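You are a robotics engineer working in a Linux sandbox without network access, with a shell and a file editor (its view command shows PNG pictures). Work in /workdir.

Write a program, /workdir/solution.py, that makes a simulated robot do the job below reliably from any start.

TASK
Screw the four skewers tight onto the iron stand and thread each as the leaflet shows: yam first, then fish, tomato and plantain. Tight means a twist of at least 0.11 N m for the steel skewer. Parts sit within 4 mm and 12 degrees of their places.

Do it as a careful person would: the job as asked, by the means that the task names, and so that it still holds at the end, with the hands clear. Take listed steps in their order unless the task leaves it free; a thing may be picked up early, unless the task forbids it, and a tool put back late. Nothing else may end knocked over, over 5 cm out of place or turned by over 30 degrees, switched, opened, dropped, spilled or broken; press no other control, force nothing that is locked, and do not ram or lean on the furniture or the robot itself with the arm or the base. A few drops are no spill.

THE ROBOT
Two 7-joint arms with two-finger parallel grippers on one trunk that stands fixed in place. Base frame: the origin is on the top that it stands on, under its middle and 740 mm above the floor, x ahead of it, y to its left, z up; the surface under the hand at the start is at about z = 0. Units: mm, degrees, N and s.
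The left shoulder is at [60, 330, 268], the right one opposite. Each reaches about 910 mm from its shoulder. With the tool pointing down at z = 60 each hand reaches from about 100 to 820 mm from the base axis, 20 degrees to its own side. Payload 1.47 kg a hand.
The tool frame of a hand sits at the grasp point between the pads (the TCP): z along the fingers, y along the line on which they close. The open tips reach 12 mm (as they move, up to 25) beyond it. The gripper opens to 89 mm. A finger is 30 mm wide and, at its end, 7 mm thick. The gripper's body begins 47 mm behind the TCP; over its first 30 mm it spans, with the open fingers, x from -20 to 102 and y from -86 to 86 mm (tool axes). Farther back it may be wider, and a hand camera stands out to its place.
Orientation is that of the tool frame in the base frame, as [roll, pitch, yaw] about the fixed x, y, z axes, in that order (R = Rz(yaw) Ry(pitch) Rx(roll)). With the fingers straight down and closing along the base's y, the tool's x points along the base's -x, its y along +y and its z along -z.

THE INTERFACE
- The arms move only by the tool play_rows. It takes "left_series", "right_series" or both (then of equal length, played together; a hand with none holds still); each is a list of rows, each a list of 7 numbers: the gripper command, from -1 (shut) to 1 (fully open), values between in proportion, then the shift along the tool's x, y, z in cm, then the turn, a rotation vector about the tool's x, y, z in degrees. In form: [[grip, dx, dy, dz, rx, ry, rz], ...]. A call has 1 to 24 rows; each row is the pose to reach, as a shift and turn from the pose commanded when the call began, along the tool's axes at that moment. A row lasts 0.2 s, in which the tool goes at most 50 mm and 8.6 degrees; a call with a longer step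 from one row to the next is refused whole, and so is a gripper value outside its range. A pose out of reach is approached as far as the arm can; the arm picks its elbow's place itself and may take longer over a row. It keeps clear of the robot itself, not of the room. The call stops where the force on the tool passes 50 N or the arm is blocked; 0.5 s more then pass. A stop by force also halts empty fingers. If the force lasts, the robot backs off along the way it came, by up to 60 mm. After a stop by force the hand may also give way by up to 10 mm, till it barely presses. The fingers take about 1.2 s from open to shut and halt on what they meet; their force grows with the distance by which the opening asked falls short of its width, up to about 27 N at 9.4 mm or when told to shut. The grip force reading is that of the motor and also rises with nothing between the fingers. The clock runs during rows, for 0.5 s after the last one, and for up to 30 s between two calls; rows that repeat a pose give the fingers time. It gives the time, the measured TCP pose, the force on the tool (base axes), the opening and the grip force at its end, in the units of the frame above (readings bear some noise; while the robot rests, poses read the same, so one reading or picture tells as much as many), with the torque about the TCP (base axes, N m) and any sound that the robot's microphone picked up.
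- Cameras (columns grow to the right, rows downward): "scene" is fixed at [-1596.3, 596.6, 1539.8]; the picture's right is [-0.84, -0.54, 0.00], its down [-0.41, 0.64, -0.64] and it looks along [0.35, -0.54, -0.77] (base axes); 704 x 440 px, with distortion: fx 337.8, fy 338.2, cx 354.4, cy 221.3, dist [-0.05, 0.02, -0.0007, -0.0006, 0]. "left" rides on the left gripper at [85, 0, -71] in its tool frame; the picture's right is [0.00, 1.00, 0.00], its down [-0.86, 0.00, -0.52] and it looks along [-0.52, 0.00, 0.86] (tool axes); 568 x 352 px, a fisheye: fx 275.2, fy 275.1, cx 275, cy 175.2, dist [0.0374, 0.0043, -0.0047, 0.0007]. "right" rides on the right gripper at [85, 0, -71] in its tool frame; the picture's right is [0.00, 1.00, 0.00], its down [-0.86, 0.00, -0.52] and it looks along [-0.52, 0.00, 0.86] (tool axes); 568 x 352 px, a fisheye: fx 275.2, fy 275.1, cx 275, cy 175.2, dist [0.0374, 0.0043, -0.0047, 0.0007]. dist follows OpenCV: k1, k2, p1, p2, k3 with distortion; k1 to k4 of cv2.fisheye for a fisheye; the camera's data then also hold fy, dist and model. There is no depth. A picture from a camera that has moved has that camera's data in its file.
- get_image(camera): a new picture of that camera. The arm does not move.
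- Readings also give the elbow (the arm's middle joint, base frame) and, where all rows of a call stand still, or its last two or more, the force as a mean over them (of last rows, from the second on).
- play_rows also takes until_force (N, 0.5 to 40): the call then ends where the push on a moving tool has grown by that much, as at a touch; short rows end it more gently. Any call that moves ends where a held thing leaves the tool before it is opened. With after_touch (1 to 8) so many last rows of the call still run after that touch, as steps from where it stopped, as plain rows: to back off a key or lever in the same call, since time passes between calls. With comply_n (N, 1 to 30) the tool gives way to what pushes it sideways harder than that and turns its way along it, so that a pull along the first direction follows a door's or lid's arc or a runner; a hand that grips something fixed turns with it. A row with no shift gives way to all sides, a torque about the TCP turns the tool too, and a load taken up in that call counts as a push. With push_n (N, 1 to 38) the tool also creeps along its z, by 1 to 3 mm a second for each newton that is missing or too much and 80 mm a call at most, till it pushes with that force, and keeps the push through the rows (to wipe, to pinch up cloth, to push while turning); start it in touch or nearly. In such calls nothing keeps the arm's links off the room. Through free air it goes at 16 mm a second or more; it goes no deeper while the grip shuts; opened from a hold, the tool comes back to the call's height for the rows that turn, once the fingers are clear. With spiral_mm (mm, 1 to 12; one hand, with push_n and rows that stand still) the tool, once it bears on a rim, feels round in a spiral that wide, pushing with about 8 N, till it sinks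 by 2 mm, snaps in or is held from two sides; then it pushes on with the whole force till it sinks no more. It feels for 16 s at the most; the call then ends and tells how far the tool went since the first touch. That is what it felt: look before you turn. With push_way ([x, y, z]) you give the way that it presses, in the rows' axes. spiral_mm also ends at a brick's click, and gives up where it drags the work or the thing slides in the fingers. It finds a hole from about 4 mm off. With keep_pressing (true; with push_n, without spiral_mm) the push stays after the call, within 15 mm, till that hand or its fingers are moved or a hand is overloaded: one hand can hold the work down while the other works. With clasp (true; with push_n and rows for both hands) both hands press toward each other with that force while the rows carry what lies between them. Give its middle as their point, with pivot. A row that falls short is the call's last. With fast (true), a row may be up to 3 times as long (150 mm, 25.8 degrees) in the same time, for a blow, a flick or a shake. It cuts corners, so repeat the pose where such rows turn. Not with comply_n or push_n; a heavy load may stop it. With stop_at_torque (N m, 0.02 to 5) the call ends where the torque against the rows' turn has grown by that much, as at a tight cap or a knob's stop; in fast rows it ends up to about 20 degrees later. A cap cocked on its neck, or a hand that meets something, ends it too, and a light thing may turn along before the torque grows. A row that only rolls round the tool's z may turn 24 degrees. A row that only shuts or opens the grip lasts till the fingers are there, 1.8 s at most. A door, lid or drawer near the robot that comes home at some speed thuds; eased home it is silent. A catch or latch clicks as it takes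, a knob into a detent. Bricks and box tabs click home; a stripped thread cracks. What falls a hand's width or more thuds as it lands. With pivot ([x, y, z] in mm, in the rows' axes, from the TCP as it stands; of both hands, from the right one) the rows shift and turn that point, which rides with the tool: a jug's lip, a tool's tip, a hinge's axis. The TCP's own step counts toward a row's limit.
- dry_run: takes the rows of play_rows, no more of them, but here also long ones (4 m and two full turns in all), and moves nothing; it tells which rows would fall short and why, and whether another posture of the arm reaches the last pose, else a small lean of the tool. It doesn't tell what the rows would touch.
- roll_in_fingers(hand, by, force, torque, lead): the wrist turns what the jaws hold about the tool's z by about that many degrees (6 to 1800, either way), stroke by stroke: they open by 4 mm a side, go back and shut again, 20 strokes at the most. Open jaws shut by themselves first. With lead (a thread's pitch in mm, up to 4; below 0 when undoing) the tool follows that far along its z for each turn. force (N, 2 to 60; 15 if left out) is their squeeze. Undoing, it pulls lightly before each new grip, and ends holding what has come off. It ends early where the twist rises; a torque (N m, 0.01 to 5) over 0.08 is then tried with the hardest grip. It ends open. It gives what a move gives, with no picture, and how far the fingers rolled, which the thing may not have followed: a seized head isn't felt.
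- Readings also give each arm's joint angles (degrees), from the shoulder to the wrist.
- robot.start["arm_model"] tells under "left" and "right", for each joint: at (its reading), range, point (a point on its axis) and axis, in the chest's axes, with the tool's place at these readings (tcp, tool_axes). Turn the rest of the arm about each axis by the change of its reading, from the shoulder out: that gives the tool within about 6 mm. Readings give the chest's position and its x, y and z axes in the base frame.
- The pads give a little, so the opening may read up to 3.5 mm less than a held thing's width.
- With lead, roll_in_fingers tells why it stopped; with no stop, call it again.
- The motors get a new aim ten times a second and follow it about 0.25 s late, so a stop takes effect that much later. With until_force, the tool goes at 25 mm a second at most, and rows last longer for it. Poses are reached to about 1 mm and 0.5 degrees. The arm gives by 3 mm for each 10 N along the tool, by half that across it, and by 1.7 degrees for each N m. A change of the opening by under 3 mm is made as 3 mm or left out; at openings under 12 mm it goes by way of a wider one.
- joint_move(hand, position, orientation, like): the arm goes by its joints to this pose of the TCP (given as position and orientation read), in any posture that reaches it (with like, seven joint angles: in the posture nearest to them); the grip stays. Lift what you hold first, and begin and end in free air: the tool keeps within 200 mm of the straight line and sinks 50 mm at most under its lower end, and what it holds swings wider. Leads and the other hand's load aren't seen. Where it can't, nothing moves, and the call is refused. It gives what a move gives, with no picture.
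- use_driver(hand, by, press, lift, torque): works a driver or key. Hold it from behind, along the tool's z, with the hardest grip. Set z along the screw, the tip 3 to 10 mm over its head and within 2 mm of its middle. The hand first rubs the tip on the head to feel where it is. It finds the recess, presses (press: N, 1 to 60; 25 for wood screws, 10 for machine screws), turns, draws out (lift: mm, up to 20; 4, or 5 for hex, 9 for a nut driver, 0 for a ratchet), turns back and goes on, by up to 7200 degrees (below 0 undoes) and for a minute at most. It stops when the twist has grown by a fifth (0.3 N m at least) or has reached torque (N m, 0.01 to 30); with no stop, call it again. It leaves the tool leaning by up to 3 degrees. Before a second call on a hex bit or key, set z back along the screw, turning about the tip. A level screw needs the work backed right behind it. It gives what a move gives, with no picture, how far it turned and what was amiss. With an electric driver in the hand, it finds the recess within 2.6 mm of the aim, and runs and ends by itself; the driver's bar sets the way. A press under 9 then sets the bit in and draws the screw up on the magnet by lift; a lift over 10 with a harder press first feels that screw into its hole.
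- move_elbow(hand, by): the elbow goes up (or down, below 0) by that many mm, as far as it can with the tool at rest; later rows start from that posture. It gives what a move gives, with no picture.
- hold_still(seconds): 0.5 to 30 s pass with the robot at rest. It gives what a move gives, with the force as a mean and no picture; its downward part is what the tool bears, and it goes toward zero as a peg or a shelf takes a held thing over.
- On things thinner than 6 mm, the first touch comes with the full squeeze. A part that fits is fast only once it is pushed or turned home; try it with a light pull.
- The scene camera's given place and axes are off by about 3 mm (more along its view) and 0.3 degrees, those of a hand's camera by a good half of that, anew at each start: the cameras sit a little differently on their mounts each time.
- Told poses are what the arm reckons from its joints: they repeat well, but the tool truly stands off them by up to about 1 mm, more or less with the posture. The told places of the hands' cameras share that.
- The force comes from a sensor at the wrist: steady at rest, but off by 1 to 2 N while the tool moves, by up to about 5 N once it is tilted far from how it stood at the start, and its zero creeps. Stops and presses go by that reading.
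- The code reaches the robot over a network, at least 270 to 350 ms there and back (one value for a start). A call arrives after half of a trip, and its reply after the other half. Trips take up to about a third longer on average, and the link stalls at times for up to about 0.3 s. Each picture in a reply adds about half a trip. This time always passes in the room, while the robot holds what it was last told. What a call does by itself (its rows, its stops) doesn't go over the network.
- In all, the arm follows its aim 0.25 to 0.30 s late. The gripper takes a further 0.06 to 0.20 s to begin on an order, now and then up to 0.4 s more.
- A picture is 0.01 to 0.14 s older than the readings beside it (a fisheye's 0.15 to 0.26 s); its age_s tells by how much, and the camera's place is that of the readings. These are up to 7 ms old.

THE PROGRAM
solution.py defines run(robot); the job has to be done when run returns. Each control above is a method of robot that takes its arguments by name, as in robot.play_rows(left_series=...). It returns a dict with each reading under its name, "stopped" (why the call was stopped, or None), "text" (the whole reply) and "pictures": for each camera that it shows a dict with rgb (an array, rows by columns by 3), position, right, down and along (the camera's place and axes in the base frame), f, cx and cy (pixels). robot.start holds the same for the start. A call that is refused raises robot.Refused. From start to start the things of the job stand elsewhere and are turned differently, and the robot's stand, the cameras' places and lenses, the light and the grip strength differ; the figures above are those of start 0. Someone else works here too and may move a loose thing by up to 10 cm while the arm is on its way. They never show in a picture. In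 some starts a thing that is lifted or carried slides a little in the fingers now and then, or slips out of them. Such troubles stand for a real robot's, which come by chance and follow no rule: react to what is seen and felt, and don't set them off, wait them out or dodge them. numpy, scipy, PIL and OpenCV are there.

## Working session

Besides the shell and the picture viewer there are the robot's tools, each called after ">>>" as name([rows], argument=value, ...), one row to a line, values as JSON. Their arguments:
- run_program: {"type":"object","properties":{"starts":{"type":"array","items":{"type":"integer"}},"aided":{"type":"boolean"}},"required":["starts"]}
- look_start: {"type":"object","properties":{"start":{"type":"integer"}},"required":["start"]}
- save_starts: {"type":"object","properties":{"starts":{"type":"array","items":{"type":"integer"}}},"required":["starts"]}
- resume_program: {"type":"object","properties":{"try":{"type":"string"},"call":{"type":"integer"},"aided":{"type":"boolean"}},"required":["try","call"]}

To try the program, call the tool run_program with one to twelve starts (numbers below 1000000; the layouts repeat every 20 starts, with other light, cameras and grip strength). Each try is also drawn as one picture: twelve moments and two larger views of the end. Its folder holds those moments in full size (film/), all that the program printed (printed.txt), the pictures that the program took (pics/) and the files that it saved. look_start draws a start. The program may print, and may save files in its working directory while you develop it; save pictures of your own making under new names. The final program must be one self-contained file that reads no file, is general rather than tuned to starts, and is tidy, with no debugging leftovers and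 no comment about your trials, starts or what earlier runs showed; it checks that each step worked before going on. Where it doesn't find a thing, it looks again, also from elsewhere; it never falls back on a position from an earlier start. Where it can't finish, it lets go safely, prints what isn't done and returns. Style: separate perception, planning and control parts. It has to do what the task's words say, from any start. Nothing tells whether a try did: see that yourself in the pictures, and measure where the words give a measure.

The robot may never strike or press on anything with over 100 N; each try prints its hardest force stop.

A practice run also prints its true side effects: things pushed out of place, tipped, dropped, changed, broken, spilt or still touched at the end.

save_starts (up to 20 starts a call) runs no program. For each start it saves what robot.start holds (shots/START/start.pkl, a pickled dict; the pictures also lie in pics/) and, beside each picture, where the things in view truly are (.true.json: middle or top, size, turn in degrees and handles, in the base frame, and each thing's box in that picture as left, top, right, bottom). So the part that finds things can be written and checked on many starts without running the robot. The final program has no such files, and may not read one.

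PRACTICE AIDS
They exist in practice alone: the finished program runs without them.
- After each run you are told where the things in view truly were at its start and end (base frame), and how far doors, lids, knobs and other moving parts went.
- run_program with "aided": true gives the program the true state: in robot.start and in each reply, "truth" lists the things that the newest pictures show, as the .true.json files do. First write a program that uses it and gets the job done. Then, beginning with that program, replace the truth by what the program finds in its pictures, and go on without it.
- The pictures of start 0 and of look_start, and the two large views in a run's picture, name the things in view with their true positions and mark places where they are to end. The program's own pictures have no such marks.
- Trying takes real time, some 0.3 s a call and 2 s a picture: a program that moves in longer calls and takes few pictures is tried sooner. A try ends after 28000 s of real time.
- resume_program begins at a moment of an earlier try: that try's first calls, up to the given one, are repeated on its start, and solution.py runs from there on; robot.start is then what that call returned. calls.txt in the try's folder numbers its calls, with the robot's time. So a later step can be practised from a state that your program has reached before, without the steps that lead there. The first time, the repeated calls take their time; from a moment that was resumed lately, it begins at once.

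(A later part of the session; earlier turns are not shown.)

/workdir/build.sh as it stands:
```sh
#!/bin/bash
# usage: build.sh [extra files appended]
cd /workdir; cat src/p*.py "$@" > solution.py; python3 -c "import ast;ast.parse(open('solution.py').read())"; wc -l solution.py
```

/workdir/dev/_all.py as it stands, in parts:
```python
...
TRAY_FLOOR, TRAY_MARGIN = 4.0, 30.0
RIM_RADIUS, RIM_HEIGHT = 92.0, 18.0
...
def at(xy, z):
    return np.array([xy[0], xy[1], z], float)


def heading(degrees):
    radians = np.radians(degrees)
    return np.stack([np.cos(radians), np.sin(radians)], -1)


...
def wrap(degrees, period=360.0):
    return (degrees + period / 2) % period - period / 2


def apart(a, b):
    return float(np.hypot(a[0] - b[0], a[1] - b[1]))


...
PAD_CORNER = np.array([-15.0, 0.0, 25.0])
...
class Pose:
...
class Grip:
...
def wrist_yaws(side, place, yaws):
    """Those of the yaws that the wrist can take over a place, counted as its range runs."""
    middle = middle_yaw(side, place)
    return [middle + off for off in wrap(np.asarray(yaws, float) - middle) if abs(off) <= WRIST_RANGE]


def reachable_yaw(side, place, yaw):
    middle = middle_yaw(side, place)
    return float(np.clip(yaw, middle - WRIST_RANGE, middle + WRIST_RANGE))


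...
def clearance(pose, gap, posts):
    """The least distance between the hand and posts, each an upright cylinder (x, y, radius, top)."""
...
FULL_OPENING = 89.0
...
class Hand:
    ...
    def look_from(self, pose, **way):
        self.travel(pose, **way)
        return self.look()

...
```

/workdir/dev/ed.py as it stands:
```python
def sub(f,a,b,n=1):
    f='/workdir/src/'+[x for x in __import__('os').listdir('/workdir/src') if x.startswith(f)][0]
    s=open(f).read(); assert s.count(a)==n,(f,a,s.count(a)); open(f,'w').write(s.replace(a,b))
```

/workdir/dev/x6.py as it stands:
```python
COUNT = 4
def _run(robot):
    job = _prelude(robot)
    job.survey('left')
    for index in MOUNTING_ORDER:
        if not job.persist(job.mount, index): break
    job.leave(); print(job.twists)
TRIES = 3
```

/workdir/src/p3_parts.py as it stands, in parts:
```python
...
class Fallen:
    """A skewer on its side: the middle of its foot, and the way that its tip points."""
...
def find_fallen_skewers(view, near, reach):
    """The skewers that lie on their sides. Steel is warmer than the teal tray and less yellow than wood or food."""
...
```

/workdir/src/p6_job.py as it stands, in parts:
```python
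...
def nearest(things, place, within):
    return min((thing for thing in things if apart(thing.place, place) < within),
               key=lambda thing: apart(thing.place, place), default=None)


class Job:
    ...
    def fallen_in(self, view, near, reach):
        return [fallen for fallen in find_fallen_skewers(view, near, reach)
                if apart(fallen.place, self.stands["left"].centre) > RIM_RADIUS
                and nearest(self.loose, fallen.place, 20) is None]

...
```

```bash
cd /workdir; sed -n '/TOPPLED/,$p' runs/030_start480/log.txt | grep -v "TEXT right hand out of reach, approached as far as the arm can: row 1$\|TEXT left hand out of reach, approached as far as the arm can: row 1$\|move_elbow\|grip_rod\|TOPPLED\|turn_foot" | cut -c1-190 | sed 's/(fish.*//' | head -50
```

```text
 194.3 #96 survey (left) -> None 16: 
 213.9 #110 survey (left) -> None 16: 
 249.1 #123 sight_fallen (left, [316.1 125. ], 266.79) -> fallen@[318.3 116.5]/266 q0.97 
 249.1 #123 find_fallen (left) -> fallen@[318.3 116.5]/266 q0.97 
 249.1 #123 PRINT A skewer has fallen over; standing it up again.
 260.4 #129 close_on_fallen (left, Pose([318.7 121.5  27. ] 266 0), 34.00) -> True pos [318.5 121.6  29.6] F [-0.5  0.7 -0.4] gap 21.9 sq 27.5 q [ 37   0   2 157  -1  23 126]
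 266.8 #132 STOP stopped in row 2 (left hand): the force on the tool passed its limit at 50 N (the readings are from after the stop); the
 266.8 #132 PRINT Setback: the left hand stopped in row 2 (left hand): the force on the tool passed its limit at 50 N (the readings are from after the stop); the commanded pose is now the me
 279.9 #138 set_down (left, Pose([318.7 121.5  29.9] 266 0)) -> None pos [319.1 120.1 192.2] F [-0.3  0.5 -0.7] gap 36.0 sq 0.1 q [ 32 -25   7 147   4  58 122]
 296.6 #148 survey (right) -> None 16: 
 308.0 #154 survey (left) -> None 16: 
 327.8 #168 survey (left) -> None 16: 
 362.3 #181 sight_fallen (left, [317.4 123.6], 266.27) -> fallen@[319.3 115.9]/267 q0.98 
 362.3 #181 find_fallen (left) -> fallen@[319.3 115.9]/267 q0.98 
 362.3 #181 PRINT A skewer has fallen over; standing it up again.
 372.4 #186 close_on_fallen (left, Pose([319.6 120.9  27. ] 267 0), 34.00) -> True pos [320.3 119.5  29.5] F [ 0.   0.7 -0.4] gap 21.9 sq 27.5 q [ 21   0  18 157   0  23 126]
 378.8 #189 STOP stopped in row 3 (left hand): the force on the tool passed its limit at 50 N (the readings are from after the stop); the
 378.8 #189 PRINT Setback: the left hand stopped in row 3 (left hand): the force on the tool passed its limit at 50 N (the readings are from after the stop); the commanded pose is now the me
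 391.8 #195 set_down (left, Pose([319.6 120.9  29.7] 267 0)) -> None pos [319.1 120.4 191.8] F [-0.1  0.8 -0.4] gap 36.0 sq 0.1 q [ 16 -26  22 147  11  58 116]
 407.0 #204 survey (right) -> None 16: 
 416.6 #209 survey (left) -> None 16: 
 438.1 #224 survey (left) -> None 16: 
 473.6 #237 sight_fallen (left, [317.7 119.1], 264.93) -> fallen@[319.  116.1]/266 q0.98 
 473.6 #237 find_fallen (left) -> fallen@[319.  116.1]/266 q0.98 
 473.6 #237 PRINT A skewer has fallen over; standing it up again.
 483.9 #242 close_on_fallen (left, Pose([319.4 121.   27. ] 266 0), 34.00) -> True pos [318.9 120.5  29.3] F [ 0.   0.8 -0.4] gap 21.9 sq 27.8 q [ 15   0  24 157   0  23 124]
 490.2 #245 STOP stopped in row 2 (left hand): the force on the tool passed its limit at 50 N (the readings are from after the stop); the
 490.2 #245 PRINT Setback: the left hand stopped in row 2 (left hand): the force on the tool passed its limit at 50 N (the readings are from after the stop); the commanded pose is now the me
 502.4 #251 set_down (left, Pose([319.4 121.   30. ] 266 0)) -> None pos [319.1 119.8 193.8] F [-0.2  0.6 -0.5] gap 36.0 sq 0.0 q [ 12 -27  25 146  13  60 114]
 509.3 #253 PRINT [0.0, 0.0, 0.0, 0.0]
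 509.3 #253 END cpu 41
```

```bash
cd /workdir; sed -n 129,134p runs/030_start480/calls.txt; python3 dev/rv.py 030_start480:121,99 ; ls runs/030_start480/film
```

```text
129 260.4 s play_rows
130 262.4 s play_rows
131 265.6 s play_rows
132 266.8 s play_rows
133 268.2 s play_rows
134 271.6 s play_rows
/workdir/runs/030_start480/pics/149_left.png find_fallen [520.6 260.3 240.2]
/workdir/runs/030_start480/pics/124_left.png survey_views [330.1 160.2 239.8]
00_0s.png
01_27s.png
02_53s.png
03_75s.png
04_101s.png
05_131s.png
06_165s.png
07_211s.png
08_277s.png
09_344s.png
10_426s.png
11_509s.png
```

View /workdir/pics/a.png

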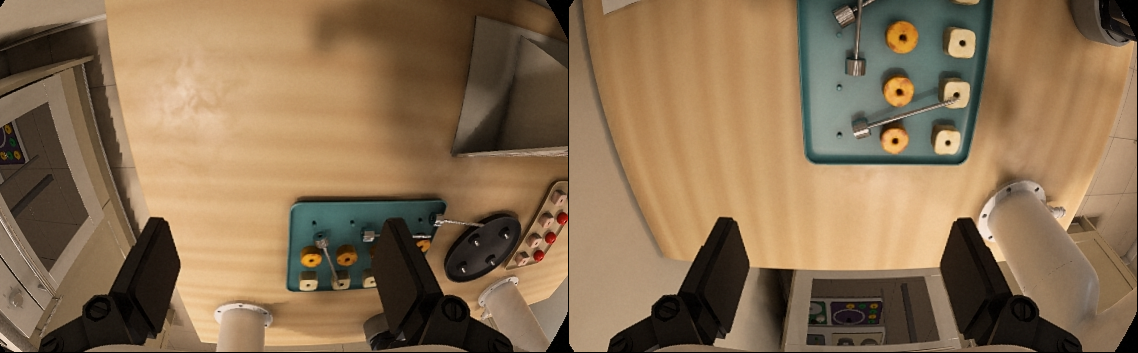

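```bash
cd /workdir/dev && python3 - <<'EOF'
from ed import sub
sub('p4','''# A fallen skewer is laid on the bare top before the left shoulder, pointing at it, and is stood up there.
LAYING_PLACE, LAYING_YAW, STANDING_PLACE = np.array([590.0, 310.0]), 178.0, np.array([470.0, 310.0])''','''# A fallen skewer is laid on the bare top before the left shoulder, where the hand has room to lean either way.
LAYING_PLACE, LAYING_YAW, STANDING_PLACE = np.array([520.0, 260.0]), 120.0, np.array([470.0, 335.0])''')
sub('p4','''def fallen_grips(side, fallen, posts):
    """The ways for the upright hand to take a fallen skewer, the best first: by its foot, or along its rod."""
    yaw = wrist_yaws(side, fallen.place, [fallen.yaw, fallen.yaw + 180])[0]
    grips = []
    for along, opening in ((-5.0, 34.0), (32.0, 18.0), (52.0, 18.0), (72.0, 18.0)):
        pose = Pose(at(fallen.place + along * heading(fallen.yaw), PAD_CORNER[2] + 2), yaw)
        room = clearance(pose, opening, posts)
        if room > 0.5:
            grips.append(Grip(fallen, pose, opening, min(room, 3.0) - along / 50))
''','''def yaws_along(side, fallen):
    """The yaws that set the pads along a fallen skewer; first the one that keeps the camera off the far side."""
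    return sorted(wrist_yaws(side, fallen.place, [fallen.yaw, fallen.yaw + 180]), key=lambda yaw: -heading(yaw)[0])


def fallen_grips(side, fallen, posts):
    """The ways for the upright hand to take a fallen skewer, the best first: by its foot, or along its rod."""
    grips = []
    for along, opening in ((-5.0, 34.0), (32.0, 18.0), (52.0, 18.0), (72.0, 18.0)):
        for yaw in yaws_along(side, fallen):
            pose = Pose(at(fallen.place + along * heading(fallen.yaw), PAD_CORNER[2] + 2), yaw)
            room = clearance(pose, opening, posts)
            if room > 0.5:
                grips.append(Grip(fallen, pose, opening, min(room, 3.0) - along / 50))
                break
''')
sub('p4','''    turned = wrap(pose.yaw - fallen.yaw + 90) - 90
    yaw = reachable_yaw(side, LAYING_PLACE, LAYING_YAW + turned)
''','''    yaw = wrist_yaws(side, LAYING_PLACE, [LAYING_YAW + pose.yaw - fallen.yaw])[0]
''')
sub('p6','(520, 260, 180))]','(480, 300, 120))]')
sub('p6','''        return [fallen for fallen in find_fallen_skewers(view, near, reach)
                if apart(fallen.place, self.stands["left"].centre) > RIM_RADIUS
                and nearest(self.loose, fallen.place, 20) is None]

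    def sight_fallen(self, hand, place, yaw):
        """Look closely, along its rod, at a skewer thought to lie at a place; gives it, or None."""
        pose = Pose(at(place, 165.0), wrist_yaws(hand.side, place, [yaw, yaw + 180])[0])
        found = self.fallen_in(hand.look_from(pose, opening=FULL_OPENING), place, 30)
''','''        """The fallen skewers that a view shows round the tray, or where they are stood up."""
        def possible(place):
            if apart(place, self.stands["left"].centre) < RIM_RADIUS or nearest(self.loose, place, 20):
                return False
            return beyond(self.trays["left"], place) < 60 or apart(place, (LAYING_PLACE + STANDING_PLACE) / 2) < 90

        return [fallen for fallen in find_fallen_skewers(view, near, reach) if possible(fallen.place)]

    def sight_fallen(self, hand, guess):
        """Look closely along a skewer that is thought to lie there; gives it, or None."""
        pose = Pose(at(guess.place, 165.0), yaws_along(hand.side, guess)[0])
        found = self.fallen_in(hand.look_from(pose, opening=FULL_OPENING), guess.place, 30)
''')
sub('p6','self.sight_fallen(hand, guess.place, guess.yaw)','self.sight_fallen(hand, guess)')
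sub('p6','self.sight_fallen(hand, LAYING_PLACE, LAYING_YAW)','self.sight_fallen(hand, Fallen(LAYING_PLACE, LAYING_YAW, 0.0))')
sub('p3','''def on_its_floor(view, thing, tray):''','''def beyond(outline, place):
    """How far a place lies outside an outline; without one, nothing lies outside."""
    return 0.0 if outline is None else -cv2.pointPolygonTest(outline, place.tolist(), True)


def on_its_floor(view, thing, tray):''')
sub('p3','if tray is None or cv2.pointPolygonTest(tray, thing.place.tolist(), True) > -TRAY_MARGIN:','if beyond(tray, thing.place) < TRAY_MARGIN:')
EOF
cd ..; ./build.sh dev/harness.py dev/x3.py dev/x6.py
cat > dev/lg.sh <<'EOF'
#!/bin/bash
# usage: lg.sh run lines
tac /workdir/runs/$1/log.txt | sed '/TOPPLED/q' | tac | grep -v "approached as far as the arm can: row 1$\|move_elbow\|TOPPLED\|turn_foot\|survey\|stand_is_in\|sight_stand\|spin_down\|find_fallen\|lay_ready\|fallen over" | cut -c1-175 | head -${2:-40}
EOF
chmod +x dev/lg.sh
```

```text
1698 solution.py
```

>>> run_program(starts=[480], aided=true)

```text
start 480: the program ran to its end; ended at 449 s after 239 calls; force stops 0; side effects: none; picture: runs/031_start480/film.png
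truly, at the start (base frame, mm): iron skewer stand middle [247.0, -154.0, 13.0], turned -84.0 degrees; yam chunk middle [209.0, 202.0, 15.0], turned -90.0 degrees; fish chunk middle [198.0, -312.0, 15.0], turned -90.0 degrees; cherry tomato middle [198.0, -378.0, 17.0], turned -90.0 degrees; plantain chunk middle [273.0, 202.0, 14.0], turned -90.0 degrees; yam chunk middle [209.0, 144.0, 15.0], turned -90.0 degrees; fish chunk middle [256.0, -312.0, 15.0], turned -90.0 degrees; cherry tomato middle [256.0, -378.0, 17.0], turned -90.0 degrees; plantain chunk middle [273.0, 144.0, 14.0], turned -90.0 degrees; yam chunk middle [209.0, 86.0, 15.0], turned -90.0 degrees; fish chunk middle [314.0, -312.0, 15.0], turned -90.0 degrees; cherry tomato middle [314.0, -378.0, 17.0], turned -90.0 degrees; plantain chunk middle [273.0, 86.0, 14.0], turned -90.0 degrees; yam chunk middle [209.0, 28.0, 15.0], turned -90.0 degrees; fish chunk middle [372.0, -312.0, 15.0], turned -90.0 degrees; cherry tomato middle [372.0, -378.0, 17.0], turned -90.0 degrees
truly, at the end (base frame, mm): iron skewer stand middle [247.0, -154.0, 13.0], turned -84.0 degrees; yam chunk middle [208.0, 202.0, 15.0], turned -90.0 degrees; fish chunk middle [198.0, -312.0, 15.0], turned -90.0 degrees; cherry tomato middle [198.0, -378.0, 17.0], turned -90.0 degrees; plantain chunk middle [272.0, 202.0, 14.0], turned -90.0 degrees; yam chunk middle [209.0, 144.0, 15.0], turned -90.0 degrees; fish chunk middle [256.0, -312.0, 15.0], turned -90.0 degrees; cherry tomato middle [256.0, -378.0, 17.0], turned -90.0 degrees; plantain chunk middle [273.0, 144.0, 14.0], turned -90.0 degrees; yam chunk middle [209.0, 86.0, 15.0], turned -90.0 degrees; fish chunk middle [314.0, -312.0, 15.0], turned -90.0 degrees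; cherry tomato middle [314.0, -378.0, 17.0], turned -90.0 degrees; plantain chunk middle [265.0, 89.0, 14.0], turned -92.0 degrees; yam chunk middle [209.0, 28.0, 15.0], turned -90.0 degrees; fish chunk middle [372.0, -312.0, 15.0], turned -90.0 degrees; cherry tomato middle [372.0, -378.0, 17.0], turned -90.0 degrees
A skewer has fallen over; standing it up again.
Setback: the fingers find no hold on the fallen skewer.
A skewer has fallen over; standing it up again.
Setback: the fingers find no hold on the fallen skewer.
A part is no longer where it was seen; looking for it again.
A skewer has fallen over; standing it up again.
Setback: the fingers find no hold on the fallen skewer.
[0.0, 0.0, 0.0, 0.0]
```

```bash
cd /workdir; dev/lg.sh 031_start480 24
```

```text
 242.7 #124 sight_fallen (left, fallen@[299.4  54.4]/176 q0.96) -> fallen@[307.9  56. ]/179 q0.98 
 242.7 #124 PRINT Setback: the fingers find no hold on the fallen skewer.
 325.5 #169 sight_fallen (left, fallen@[299.2  53.9]/176 q0.96) -> fallen@[307.8  55. ]/177 q0.97 
 325.5 #169 PRINT Setback: the fingers find no hold on the fallen skewer.
 377.4 #202 PRINT A part is no longer where it was seen; looking for it again.
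 383.5 #207 confirm (left, sk@[302.8  55.3] q0.62) -> False 
 440.2 #234 sight_fallen (left, fallen@[299.7  54.6]/177 q0.97) -> fallen@[307.9  55.2]/178 q0.97 
 440.2 #234 PRINT Setback: the fingers find no hold on the fallen skewer.
 449.2 #239 PRINT [0.0, 0.0, 0.0, 0.0]
 449.2 #239 END cpu 48
```

```bash
cd /workdir && ls && ls dev src && cat build.sh && wc -l src/*.py
```

```text
build.sh
dev
pics
runs
shots
solution.py
src
start0
dev:
_all.py
aided1.py
aided2.py
aided3.py
base.py
cam.py
data.py
e1.py
e2.py
ed.py
explore1.py
explore10.py
explore2.py
explore3.py
explore4.py
explore5.py
explore6.py
explore7.py
explore8.py
explore9.py
harness.py
kin.py
lg.sh
mont.py
rv.py
sk.pkl
solution_021.py
solution_ctx4.py
t1.py
t10.py
t11.py
t12.py
t13.py
t14.py
t15.py
t16.py
t17.py
t18.py
t19.py
t2.py
t20.py
t21.py
t22.py
t23.py
t3.py
t4.py
t5.py
t6.py
t7.py
t8.py
t9.py
tv.py
x1.py
x2.py
x3.py
x4.py
x5.py
x6.py
x_common.py

src:
p0_head.py
p1_view.py
p2_stand.py
p3_parts.py
p4_plan.py
p5_hand.py
p6_job.py
#!/bin/bash
# usage: build.sh [extra files appended]
cd /workdir; cat src/p*.py "$@" > solution.py; python3 -c "import ast;ast.parse(open('solution.py').read())"; wc -l solution.py
   98 src/p0_head.py
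  148 src/p1_view.py
  105 src/p2_stand.py
  208 src/p3_parts.py
  219 src/p4_plan.py
  167 src/p5_hand.py
  653 src/p6_job.py
 1598 total
```

```bash
cd /workdir && cat src/p0_head.py src/p1_view.py src/p2_stand.py
```

```text
"""Screws four skewers onto the iron stand and threads yam, fish, tomato and plantain on each.

Units are mm, degrees, N and N m; places are in the robot's base frame unless said otherwise.
"""
from contextlib import suppress
from dataclasses import dataclass, field, replace
from functools import lru_cache

import cv2
import numpy as np
from scipy import ndimage, optimize
from scipy.spatial.transform import Rotation

# ======================================================================================
# The things of the job
# ======================================================================================

TRAY_FLOOR, TRAY_MARGIN = 4.0, 30.0

RIM_RADIUS, RIM_HEIGHT = 92.0, 18.0
STUD_CIRCLE, STUD_TOP, BOSS_TOP = 55.0, 26.0, 16.0

SKEWER_LENGTH, ROD_RADIUS = 124.0, 2.5
FOOT_RADIUS, FOOT_HEIGHT = 11.0, 16.0
HOLE_RADIUS = 3.75
MOUNTED_TIP = BOSS_TOP + SKEWER_LENGTH


@dataclass(frozen=True)
class Food:
    name: str
    width: float
    height: float
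    square: bool
    gentle_opening: float


YAM = Food("yam", 31.0, 22.0, True, 28.2)
FISH = Food("fish", 29.0, 21.0, True, 26.7)
TOMATO = Food("tomato", 29.0, 25.0, False, 26.3)
PLANTAIN = Food("plantain", 33.0, 20.0, False, 30.0)
LAYERS = (YAM, FISH, TOMATO, PLANTAIN)

# ======================================================================================
# Geometry
# ======================================================================================

UP = np.array([0.0, 0.0, 1.0])
NUDGES = np.array([(0, 0), (1, 0), (-1, 0), (0, 1), (0, -1), (1, 1), (-1, -1), (1, -1), (-1, 1),
                   (2, 0), (-2, 0), (0, 2), (0, -2)], float)


def turn(axis, degrees):
    return Rotation.from_euler(axis, degrees, degrees=True).as_matrix()


def hand_axes(yaw, lean=0.0):
    """Tool axes with the fingers down. A positive lean lifts the camera's side of the hand."""
    return turn("z", yaw) @ turn("y", lean) @ np.diag([-1.0, 1.0, -1.0])


def at(xy, z):
    return np.array([xy[0], xy[1], z], float)


def heading(degrees):
    radians = np.radians(degrees)
    return np.stack([np.cos(radians), np.sin(radians)], -1)


def bearing(vector):
    return float(np.degrees(np.arctan2(vector[1], vector[0])))


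def wrap(degrees, period=360.0):
    return (degrees + period / 2) % period - period / 2


def apart(a, b):
    return float(np.hypot(a[0] - b[0], a[1] - b[1]))


def lifted(xy, z):
    """Points of any shape (..., 2) put at the height z."""
    xy = np.asarray(xy, float)
    return np.concatenate([xy, np.broadcast_to(z, xy.shape[:-1])[..., None]], -1)


def hand_boxes(gap):
    """The hand as boxes (low corner, high corner) in its tool frame; the first four are the fingers."""
    inner, outer, knuckle = gap / 2, gap / 2 + 12, 57 + gap / 3
    boxes = [((-15, inner, -22), (15, outer, 25)), ((-15, -outer, -22), (15, -inner, 25)),
             ((-19, inner, -60), (19, knuckle, -22)), ((-19, -knuckle, -60), (19, -inner, -22)),
             ((-20, -52, -130), (33, 52, -47)), ((-55, -30, -118), (-20, 30, -82)),
             ((33, -25, -98), (112, 25, -62))]
    return np.array(boxes, float)


# ======================================================================================
# Perception
# ======================================================================================


def camera_axes(picture):
    return Rotation.from_matrix(np.array([picture[key] for key in ("right", "down", "along")], float)).as_matrix()


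@dataclass
class Mount:
    """Where a camera rides on its hand: told place and axes in the tool frame, and their error (shift, turn)."""
    place: np.ndarray
    axes: np.ndarray
    error: np.ndarray = field(default_factory=lambda: np.zeros(6))


class View:
    """One picture of a hand's fisheye camera, tied to the pose and the opening of the hand at rest."""

    def __init__(self, picture, tcp, gap, mount):
        rgb = np.asarray(picture["rgb"], np.float32)
        self.grey = rgb.mean(2)
        self.logs = np.log(cv2.GaussianBlur(rgb, (0, 0), 0.7) + 6)
        self.red = np.ascontiguousarray(self.logs[..., 0])
        self.focal = np.array([picture["f"], picture["fy"]], float)
        self.middle = np.array([picture["cx"], picture["cy"]], float)
        self.lens = np.array(picture["dist"], float)
        self.tcp, self.mount = np.array(tcp, float), mount
        self.tool_axes = camera_axes(picture).T @ mount.axes
        self.correct(mount.error)
        self.clear = self._clear_of_hand(gap)

    def correct(self, error):
        self.place = self.from_tool(self.mount.place + error[:3])
        self.axes = Rotation.from_rotvec(error[3:], degrees=True).as_matrix() @ self.mount.axes @ self.tool_axes.T

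    def _bend(self, angle):
        return angle * (1 + angle ** 2 * np.polyval(self.lens[::-1], angle ** 2))

    def pixels(self, points):
        local = (points - self.place) @ self.axes.T
        radius = np.hypot(local[..., 0], local[..., 1]) + 1e-9
        scale = self._bend(np.minimum(np.arctan2(radius, local[..., 2]), 1.5)) / radius
        return local[..., :2] * scale[..., None] * self.focal + self.middle

    def rays(self, pixels):
        flat = (pixels - self.middle) / self.focal
        bent = np.hypot(flat[..., 0], flat[..., 1]) + 1e-9
        angle = bent
        for _ in range(8):
            angle = angle - (self._bend(angle) - bent) / 1.05
        return np.concatenate([flat * (np.sin(angle) / bent)[..., None], np.cos(angle)[..., None]], -1) @ self.axes

    def on_level(self, pixels, z):
        """Where the rays of these pixels cross the height z."""
        rays = self.rays(pixels)
        return self.place[:2] + rays[..., :2] * ((z - self.place[2]) / rays[..., 2])[..., None]

    def from_tool(self, points):
        return self.tcp + points @ self.tool_axes.T

    def to_tool(self, points):
        return (points - self.tcp) @ self.tool_axes

    def _clear_of_hand(self, gap):
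        clear = np.ones(self.grey.shape, np.uint8)
        for low, high in hand_boxes(gap)[:5]:
            grid = np.stack(np.meshgrid(*np.linspace(low, high, 5).T), -1).reshape(-1, 3)
            outline = cv2.convexHull(self.pixels(self.from_tool(grid)).astype(np.int32))
            cv2.fillConvexPoly(clear, outline, 0)
        rows, columns = np.indices(clear.shape)
        clear[np.hypot(columns - self.middle[0], rows - self.middle[1]) > 1.05 * self.focal[0]] = 0
        return cv2.erode(clear, np.ones((5, 5), np.uint8), borderValue=0).astype(np.float32)

    def sample(self, points, image):
        """The picture's values at these points, and whether each is in sight."""
        pixels = self.pixels(points).astype(np.float32)
        shape = pixels.shape[:-1]
        pixels = pixels.reshape(-1, shape[-1], 2)
        values = cv2.remap(image, pixels, None, cv2.INTER_LINEAR, borderMode=cv2.BORDER_REPLICATE)
        seen = cv2.remap(self.clear, pixels, None, cv2.INTER_NEAREST) > 0.5
        return values.reshape(shape + image.shape[2:]), seen.reshape(shape)

    def level_map(self, centre, reach, z, step, image):
        """The picture laid flat on the height z round a centre: places, values, in sight."""
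        offsets = np.arange(-round(reach / step), round(reach / step) + 1) * step
        places = np.stack(np.meshgrid(centre[0] + offsets, centre[1] + offsets, indexing="ij"), -1)
        return (places, *self.sample(lifted(places, z), image))


def peak_offset(values, index):
    """The sub-sample shift of a peak, from the parabola through it and its neighbours."""
    if not 0 < index < len(values) - 1:
        return 0.0
    before, top, after = values[index - 1:index + 2]
    return float(np.clip(0.5 * (after - before) / max(2 * top - before - after, 1e-9), -0.5, 0.5))


def ring_votes(view, image, near, reach, z, radii, soft, step):
    """For each place on a level, how much of a ring round it is lighter at the first radius than at the second."""
    places, values, seen = view.level_map(near, reach + max(radii), z, step, image)
    directions = heading(np.arange(0, 360, 15 if max(radii) < 30 else 6))
    votes = np.zeros(seen.shape)
    for direction in directions:
        first, second = (tuple(-np.round(direction * radius / step).astype(int)) for radius in radii)
        contrast = np.roll(values, first, (0, 1)) - np.roll(values, second, (0, 1))
        votes += np.clip(contrast / soft, -1, 1) * (np.roll(seen, first, (0, 1)) & np.roll(seen, second, (0, 1)))
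    votes[np.abs(places - near[:2]).max(-1) > reach] = -len(directions)
    return places, votes / len(directions)


def peaks(places, votes, least, window):
    """The places of the local maxima of at least this many votes, the best first."""
    votes = ndimage.gaussian_filter(votes, 0.6)
    top = (votes >= least) & (votes == ndimage.maximum_filter(votes, window))
    return places[top][np.argsort(-votes[top])]


def edge_step(view, image, outlines, normals, z, width=1.2):
    """Values just inside outlines (..., n, 2) less those just outside; zero where out of sight."""
    inner, inner_seen = view.sample(lifted(outlines - width * normals, z), image)
    outer, outer_seen = view.sample(lifted(outlines + width * normals, z), image)
    seen = inner_seen & outer_seen
    return (inner - outer) * (seen if image.ndim == 2 else seen[..., None])


def climb(score, start, steps):
    """The best place, and its score, of a function that takes many places (n, d) at once; by ever finer grids."""
    best, steps = np.array(start, float), np.array(steps, float)
    grid = np.stack(np.meshgrid(*[np.arange(-3, 4)] * len(best)), -1).reshape(-1, len(best))
    for scale in (1.0, 0.33, 0.11):
        trials = best + grid * steps * scale
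        scores = score(trials)
        best = trials[np.argmax(scores)]
    return best, float(scores.max())


def fit_disc(view, image, near, z, radius, soft):
    """The centre of a disc that is lighter than its surround, and how much of its outline shows (0 to 1)."""
    normals = heading(np.arange(0, 360, 7.5))

    def score(centres):
        return np.tanh(edge_step(view, image, centres[:, None] + radius * normals, normals, z) / soft).mean(1)

    return climb(score, near[:2], [0.9, 0.9])


# ---- the stand -----------------------------------------------------------------------


@dataclass
class Stand:
    centre: np.ndarray
    yaw: float

    def stud(self, index):
        return self.centre + STUD_CIRCLE * heading(self.yaw + 45 + 90 * index)


def rim_pixels(view, centre):
    """Pixels of the rim's upper outer edge, wherever it borders on the lighter top."""
    directions = heading(np.arange(0, 360, 3.0))
    radii = RIM_RADIUS + np.arange(-9, 9.01, 0.25)
    grey, seen = view.sample(lifted(centre + directions[:, None] * radii[:, None], RIM_HEIGHT), view.grey)
    slope = ndimage.gaussian_filter1d(grey, 3, axis=1, order=1, mode="nearest")
    wall_hidden = directions @ (view.place[:2] - centre) < RIM_RADIUS
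    edge = []
    for direction, profile, rise, usable in zip(directions, grey, slope, seen.all(1) & wall_hidden):
        index = 12 + int(np.argmax(rise[12:-12]))
        if usable and profile[index + 10:].mean() > 1.6 * profile[:index - 9].mean() + 6:
            edge.append(centre + direction * (radii[index] + 0.25 * peak_offset(rise, index)))
    return view.pixels(lifted(np.reshape(edge, (-1, 2)), RIM_HEIGHT))


def rim_misfit(view, pixels, centre):
    return np.linalg.norm(view.on_level(pixels, RIM_HEIGHT) - centre, axis=1) - RIM_RADIUS


def locate_stand(view, near, reach=12.0):
    """The centre of the stand from its rim, or None where too little of the rim shows."""
    places, votes = ring_votes(view, view.red, near, reach, RIM_HEIGHT, (RIM_RADIUS + 6, RIM_RADIUS - 6), 0.6, 3.0)
    if votes.max() < 0.35:
        return None
    centre = places[np.unravel_index(np.argmax(votes), votes.shape)]
    for _ in range(2):
        pixels = rim_pixels(view, centre)
        if len(pixels) < 30:
            return None
        fit = optimize.least_squares(lambda x: rim_misfit(view, pixels, x[:2]) - x[2], [*centre, 0.0],
                                     loss="cauchy", f_scale=0.4)
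        centre = fit.x[:2]
    return centre if np.sum(np.abs(fit.fun) < 1.0) >= 30 and abs(fit.x[2]) < 3.5 else None


def fit_camera_mount(views, near):
    """The camera's error on its mount and the stand's centre, from views of the rim with the hand turned."""
    rims = []
    for view in views:
        centre = locate_stand(view, near, 20.0)
        if centre is not None:
            rims.append((view, rim_pixels(view, centre)))
    if len(rims) < max(3, len(views) - 1):
        return None
    usual_error = np.array([2.5, 2.5, 2.5, 0.2, 0.2, 0.2])

    def misfit(x):
        for view, _ in rims:
            view.correct(x[2:])
        rim = np.concatenate([rim_misfit(view, pixels, x[:2]) for view, pixels in rims])
        return np.concatenate([rim, 2.0 * x[2:] / usual_error])

    fit = optimize.least_squares(misfit, [*near, *np.zeros(6)], loss="soft_l1", f_scale=1.0)
    if np.median(np.abs(misfit(fit.x))) > 0.6:
        return None
    return fit.x[2:], fit.x[:2]


def stud_shine(view, studs):
    """How strongly a bare steel stud shows on the dark dish at each of these places (n, 2)."""
    rings = studs[:, None] + np.concatenate([radius * heading(np.arange(0, 360, 45)) for radius in (1.0, 2.5, 8.0)])
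    shine = 0.0
    for z in np.linspace(BOSS_TOP + 3, STUD_TOP, 4):
        light, seen = view.sample(lifted(rings, z), view.red)
        shine += seen.all(1) * np.clip(light[:, :16] - np.median(light[:, 16:], 1)[:, None], 0, 0.8).mean(1)
    return shine / 2


def rod_edges(view, places, lowest, tip):
    """How strongly both edges of an upright rod show at each of these places (n, 2), from a height to its tip."""
    away = places - view.place[:2]
    across = (away / np.linalg.norm(away, axis=1)[:, None])[:, None, ::-1] * [1, -1]
    heights = np.linspace(lowest + 3, tip - 8, 16)
    edges = []
    for side in (across, -across):
        outline = np.repeat(places[:, None] + ROD_RADIUS * side, len(heights), 1)
        edges.append(np.tanh(np.linalg.norm(edge_step(view, view.logs, outline, side, heights), axis=-1) / 0.5))
    return np.minimum(*edges).mean(1)


def stand_yaw(views, centre, near, reach, stack_tops):
    """The stand's turn, and the evidence for it, from its bare studs (stack top None) and its skewers."""
    yaws = near + np.arange(-reach, reach + 0.01, 0.25)
    evidence = np.zeros(len(yaws))
    for view in views:
        for index, top in enumerate(stack_tops):
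            studs = centre + STUD_CIRCLE * heading(yaws + 45 + 90 * index)
            side_on = np.clip(np.linalg.norm(studs - view.place[:2], axis=1) / 60, 0, 1)
            evidence += stud_shine(view, studs) if top is None else side_on * rod_edges(view, studs, top, MOUNTED_TIP)
    evidence = ndimage.gaussian_filter1d(evidence, 3, mode="nearest") / len(views)
    return float(yaws[np.argmax(evidence)]), float(evidence.max() - np.median(evidence))
```

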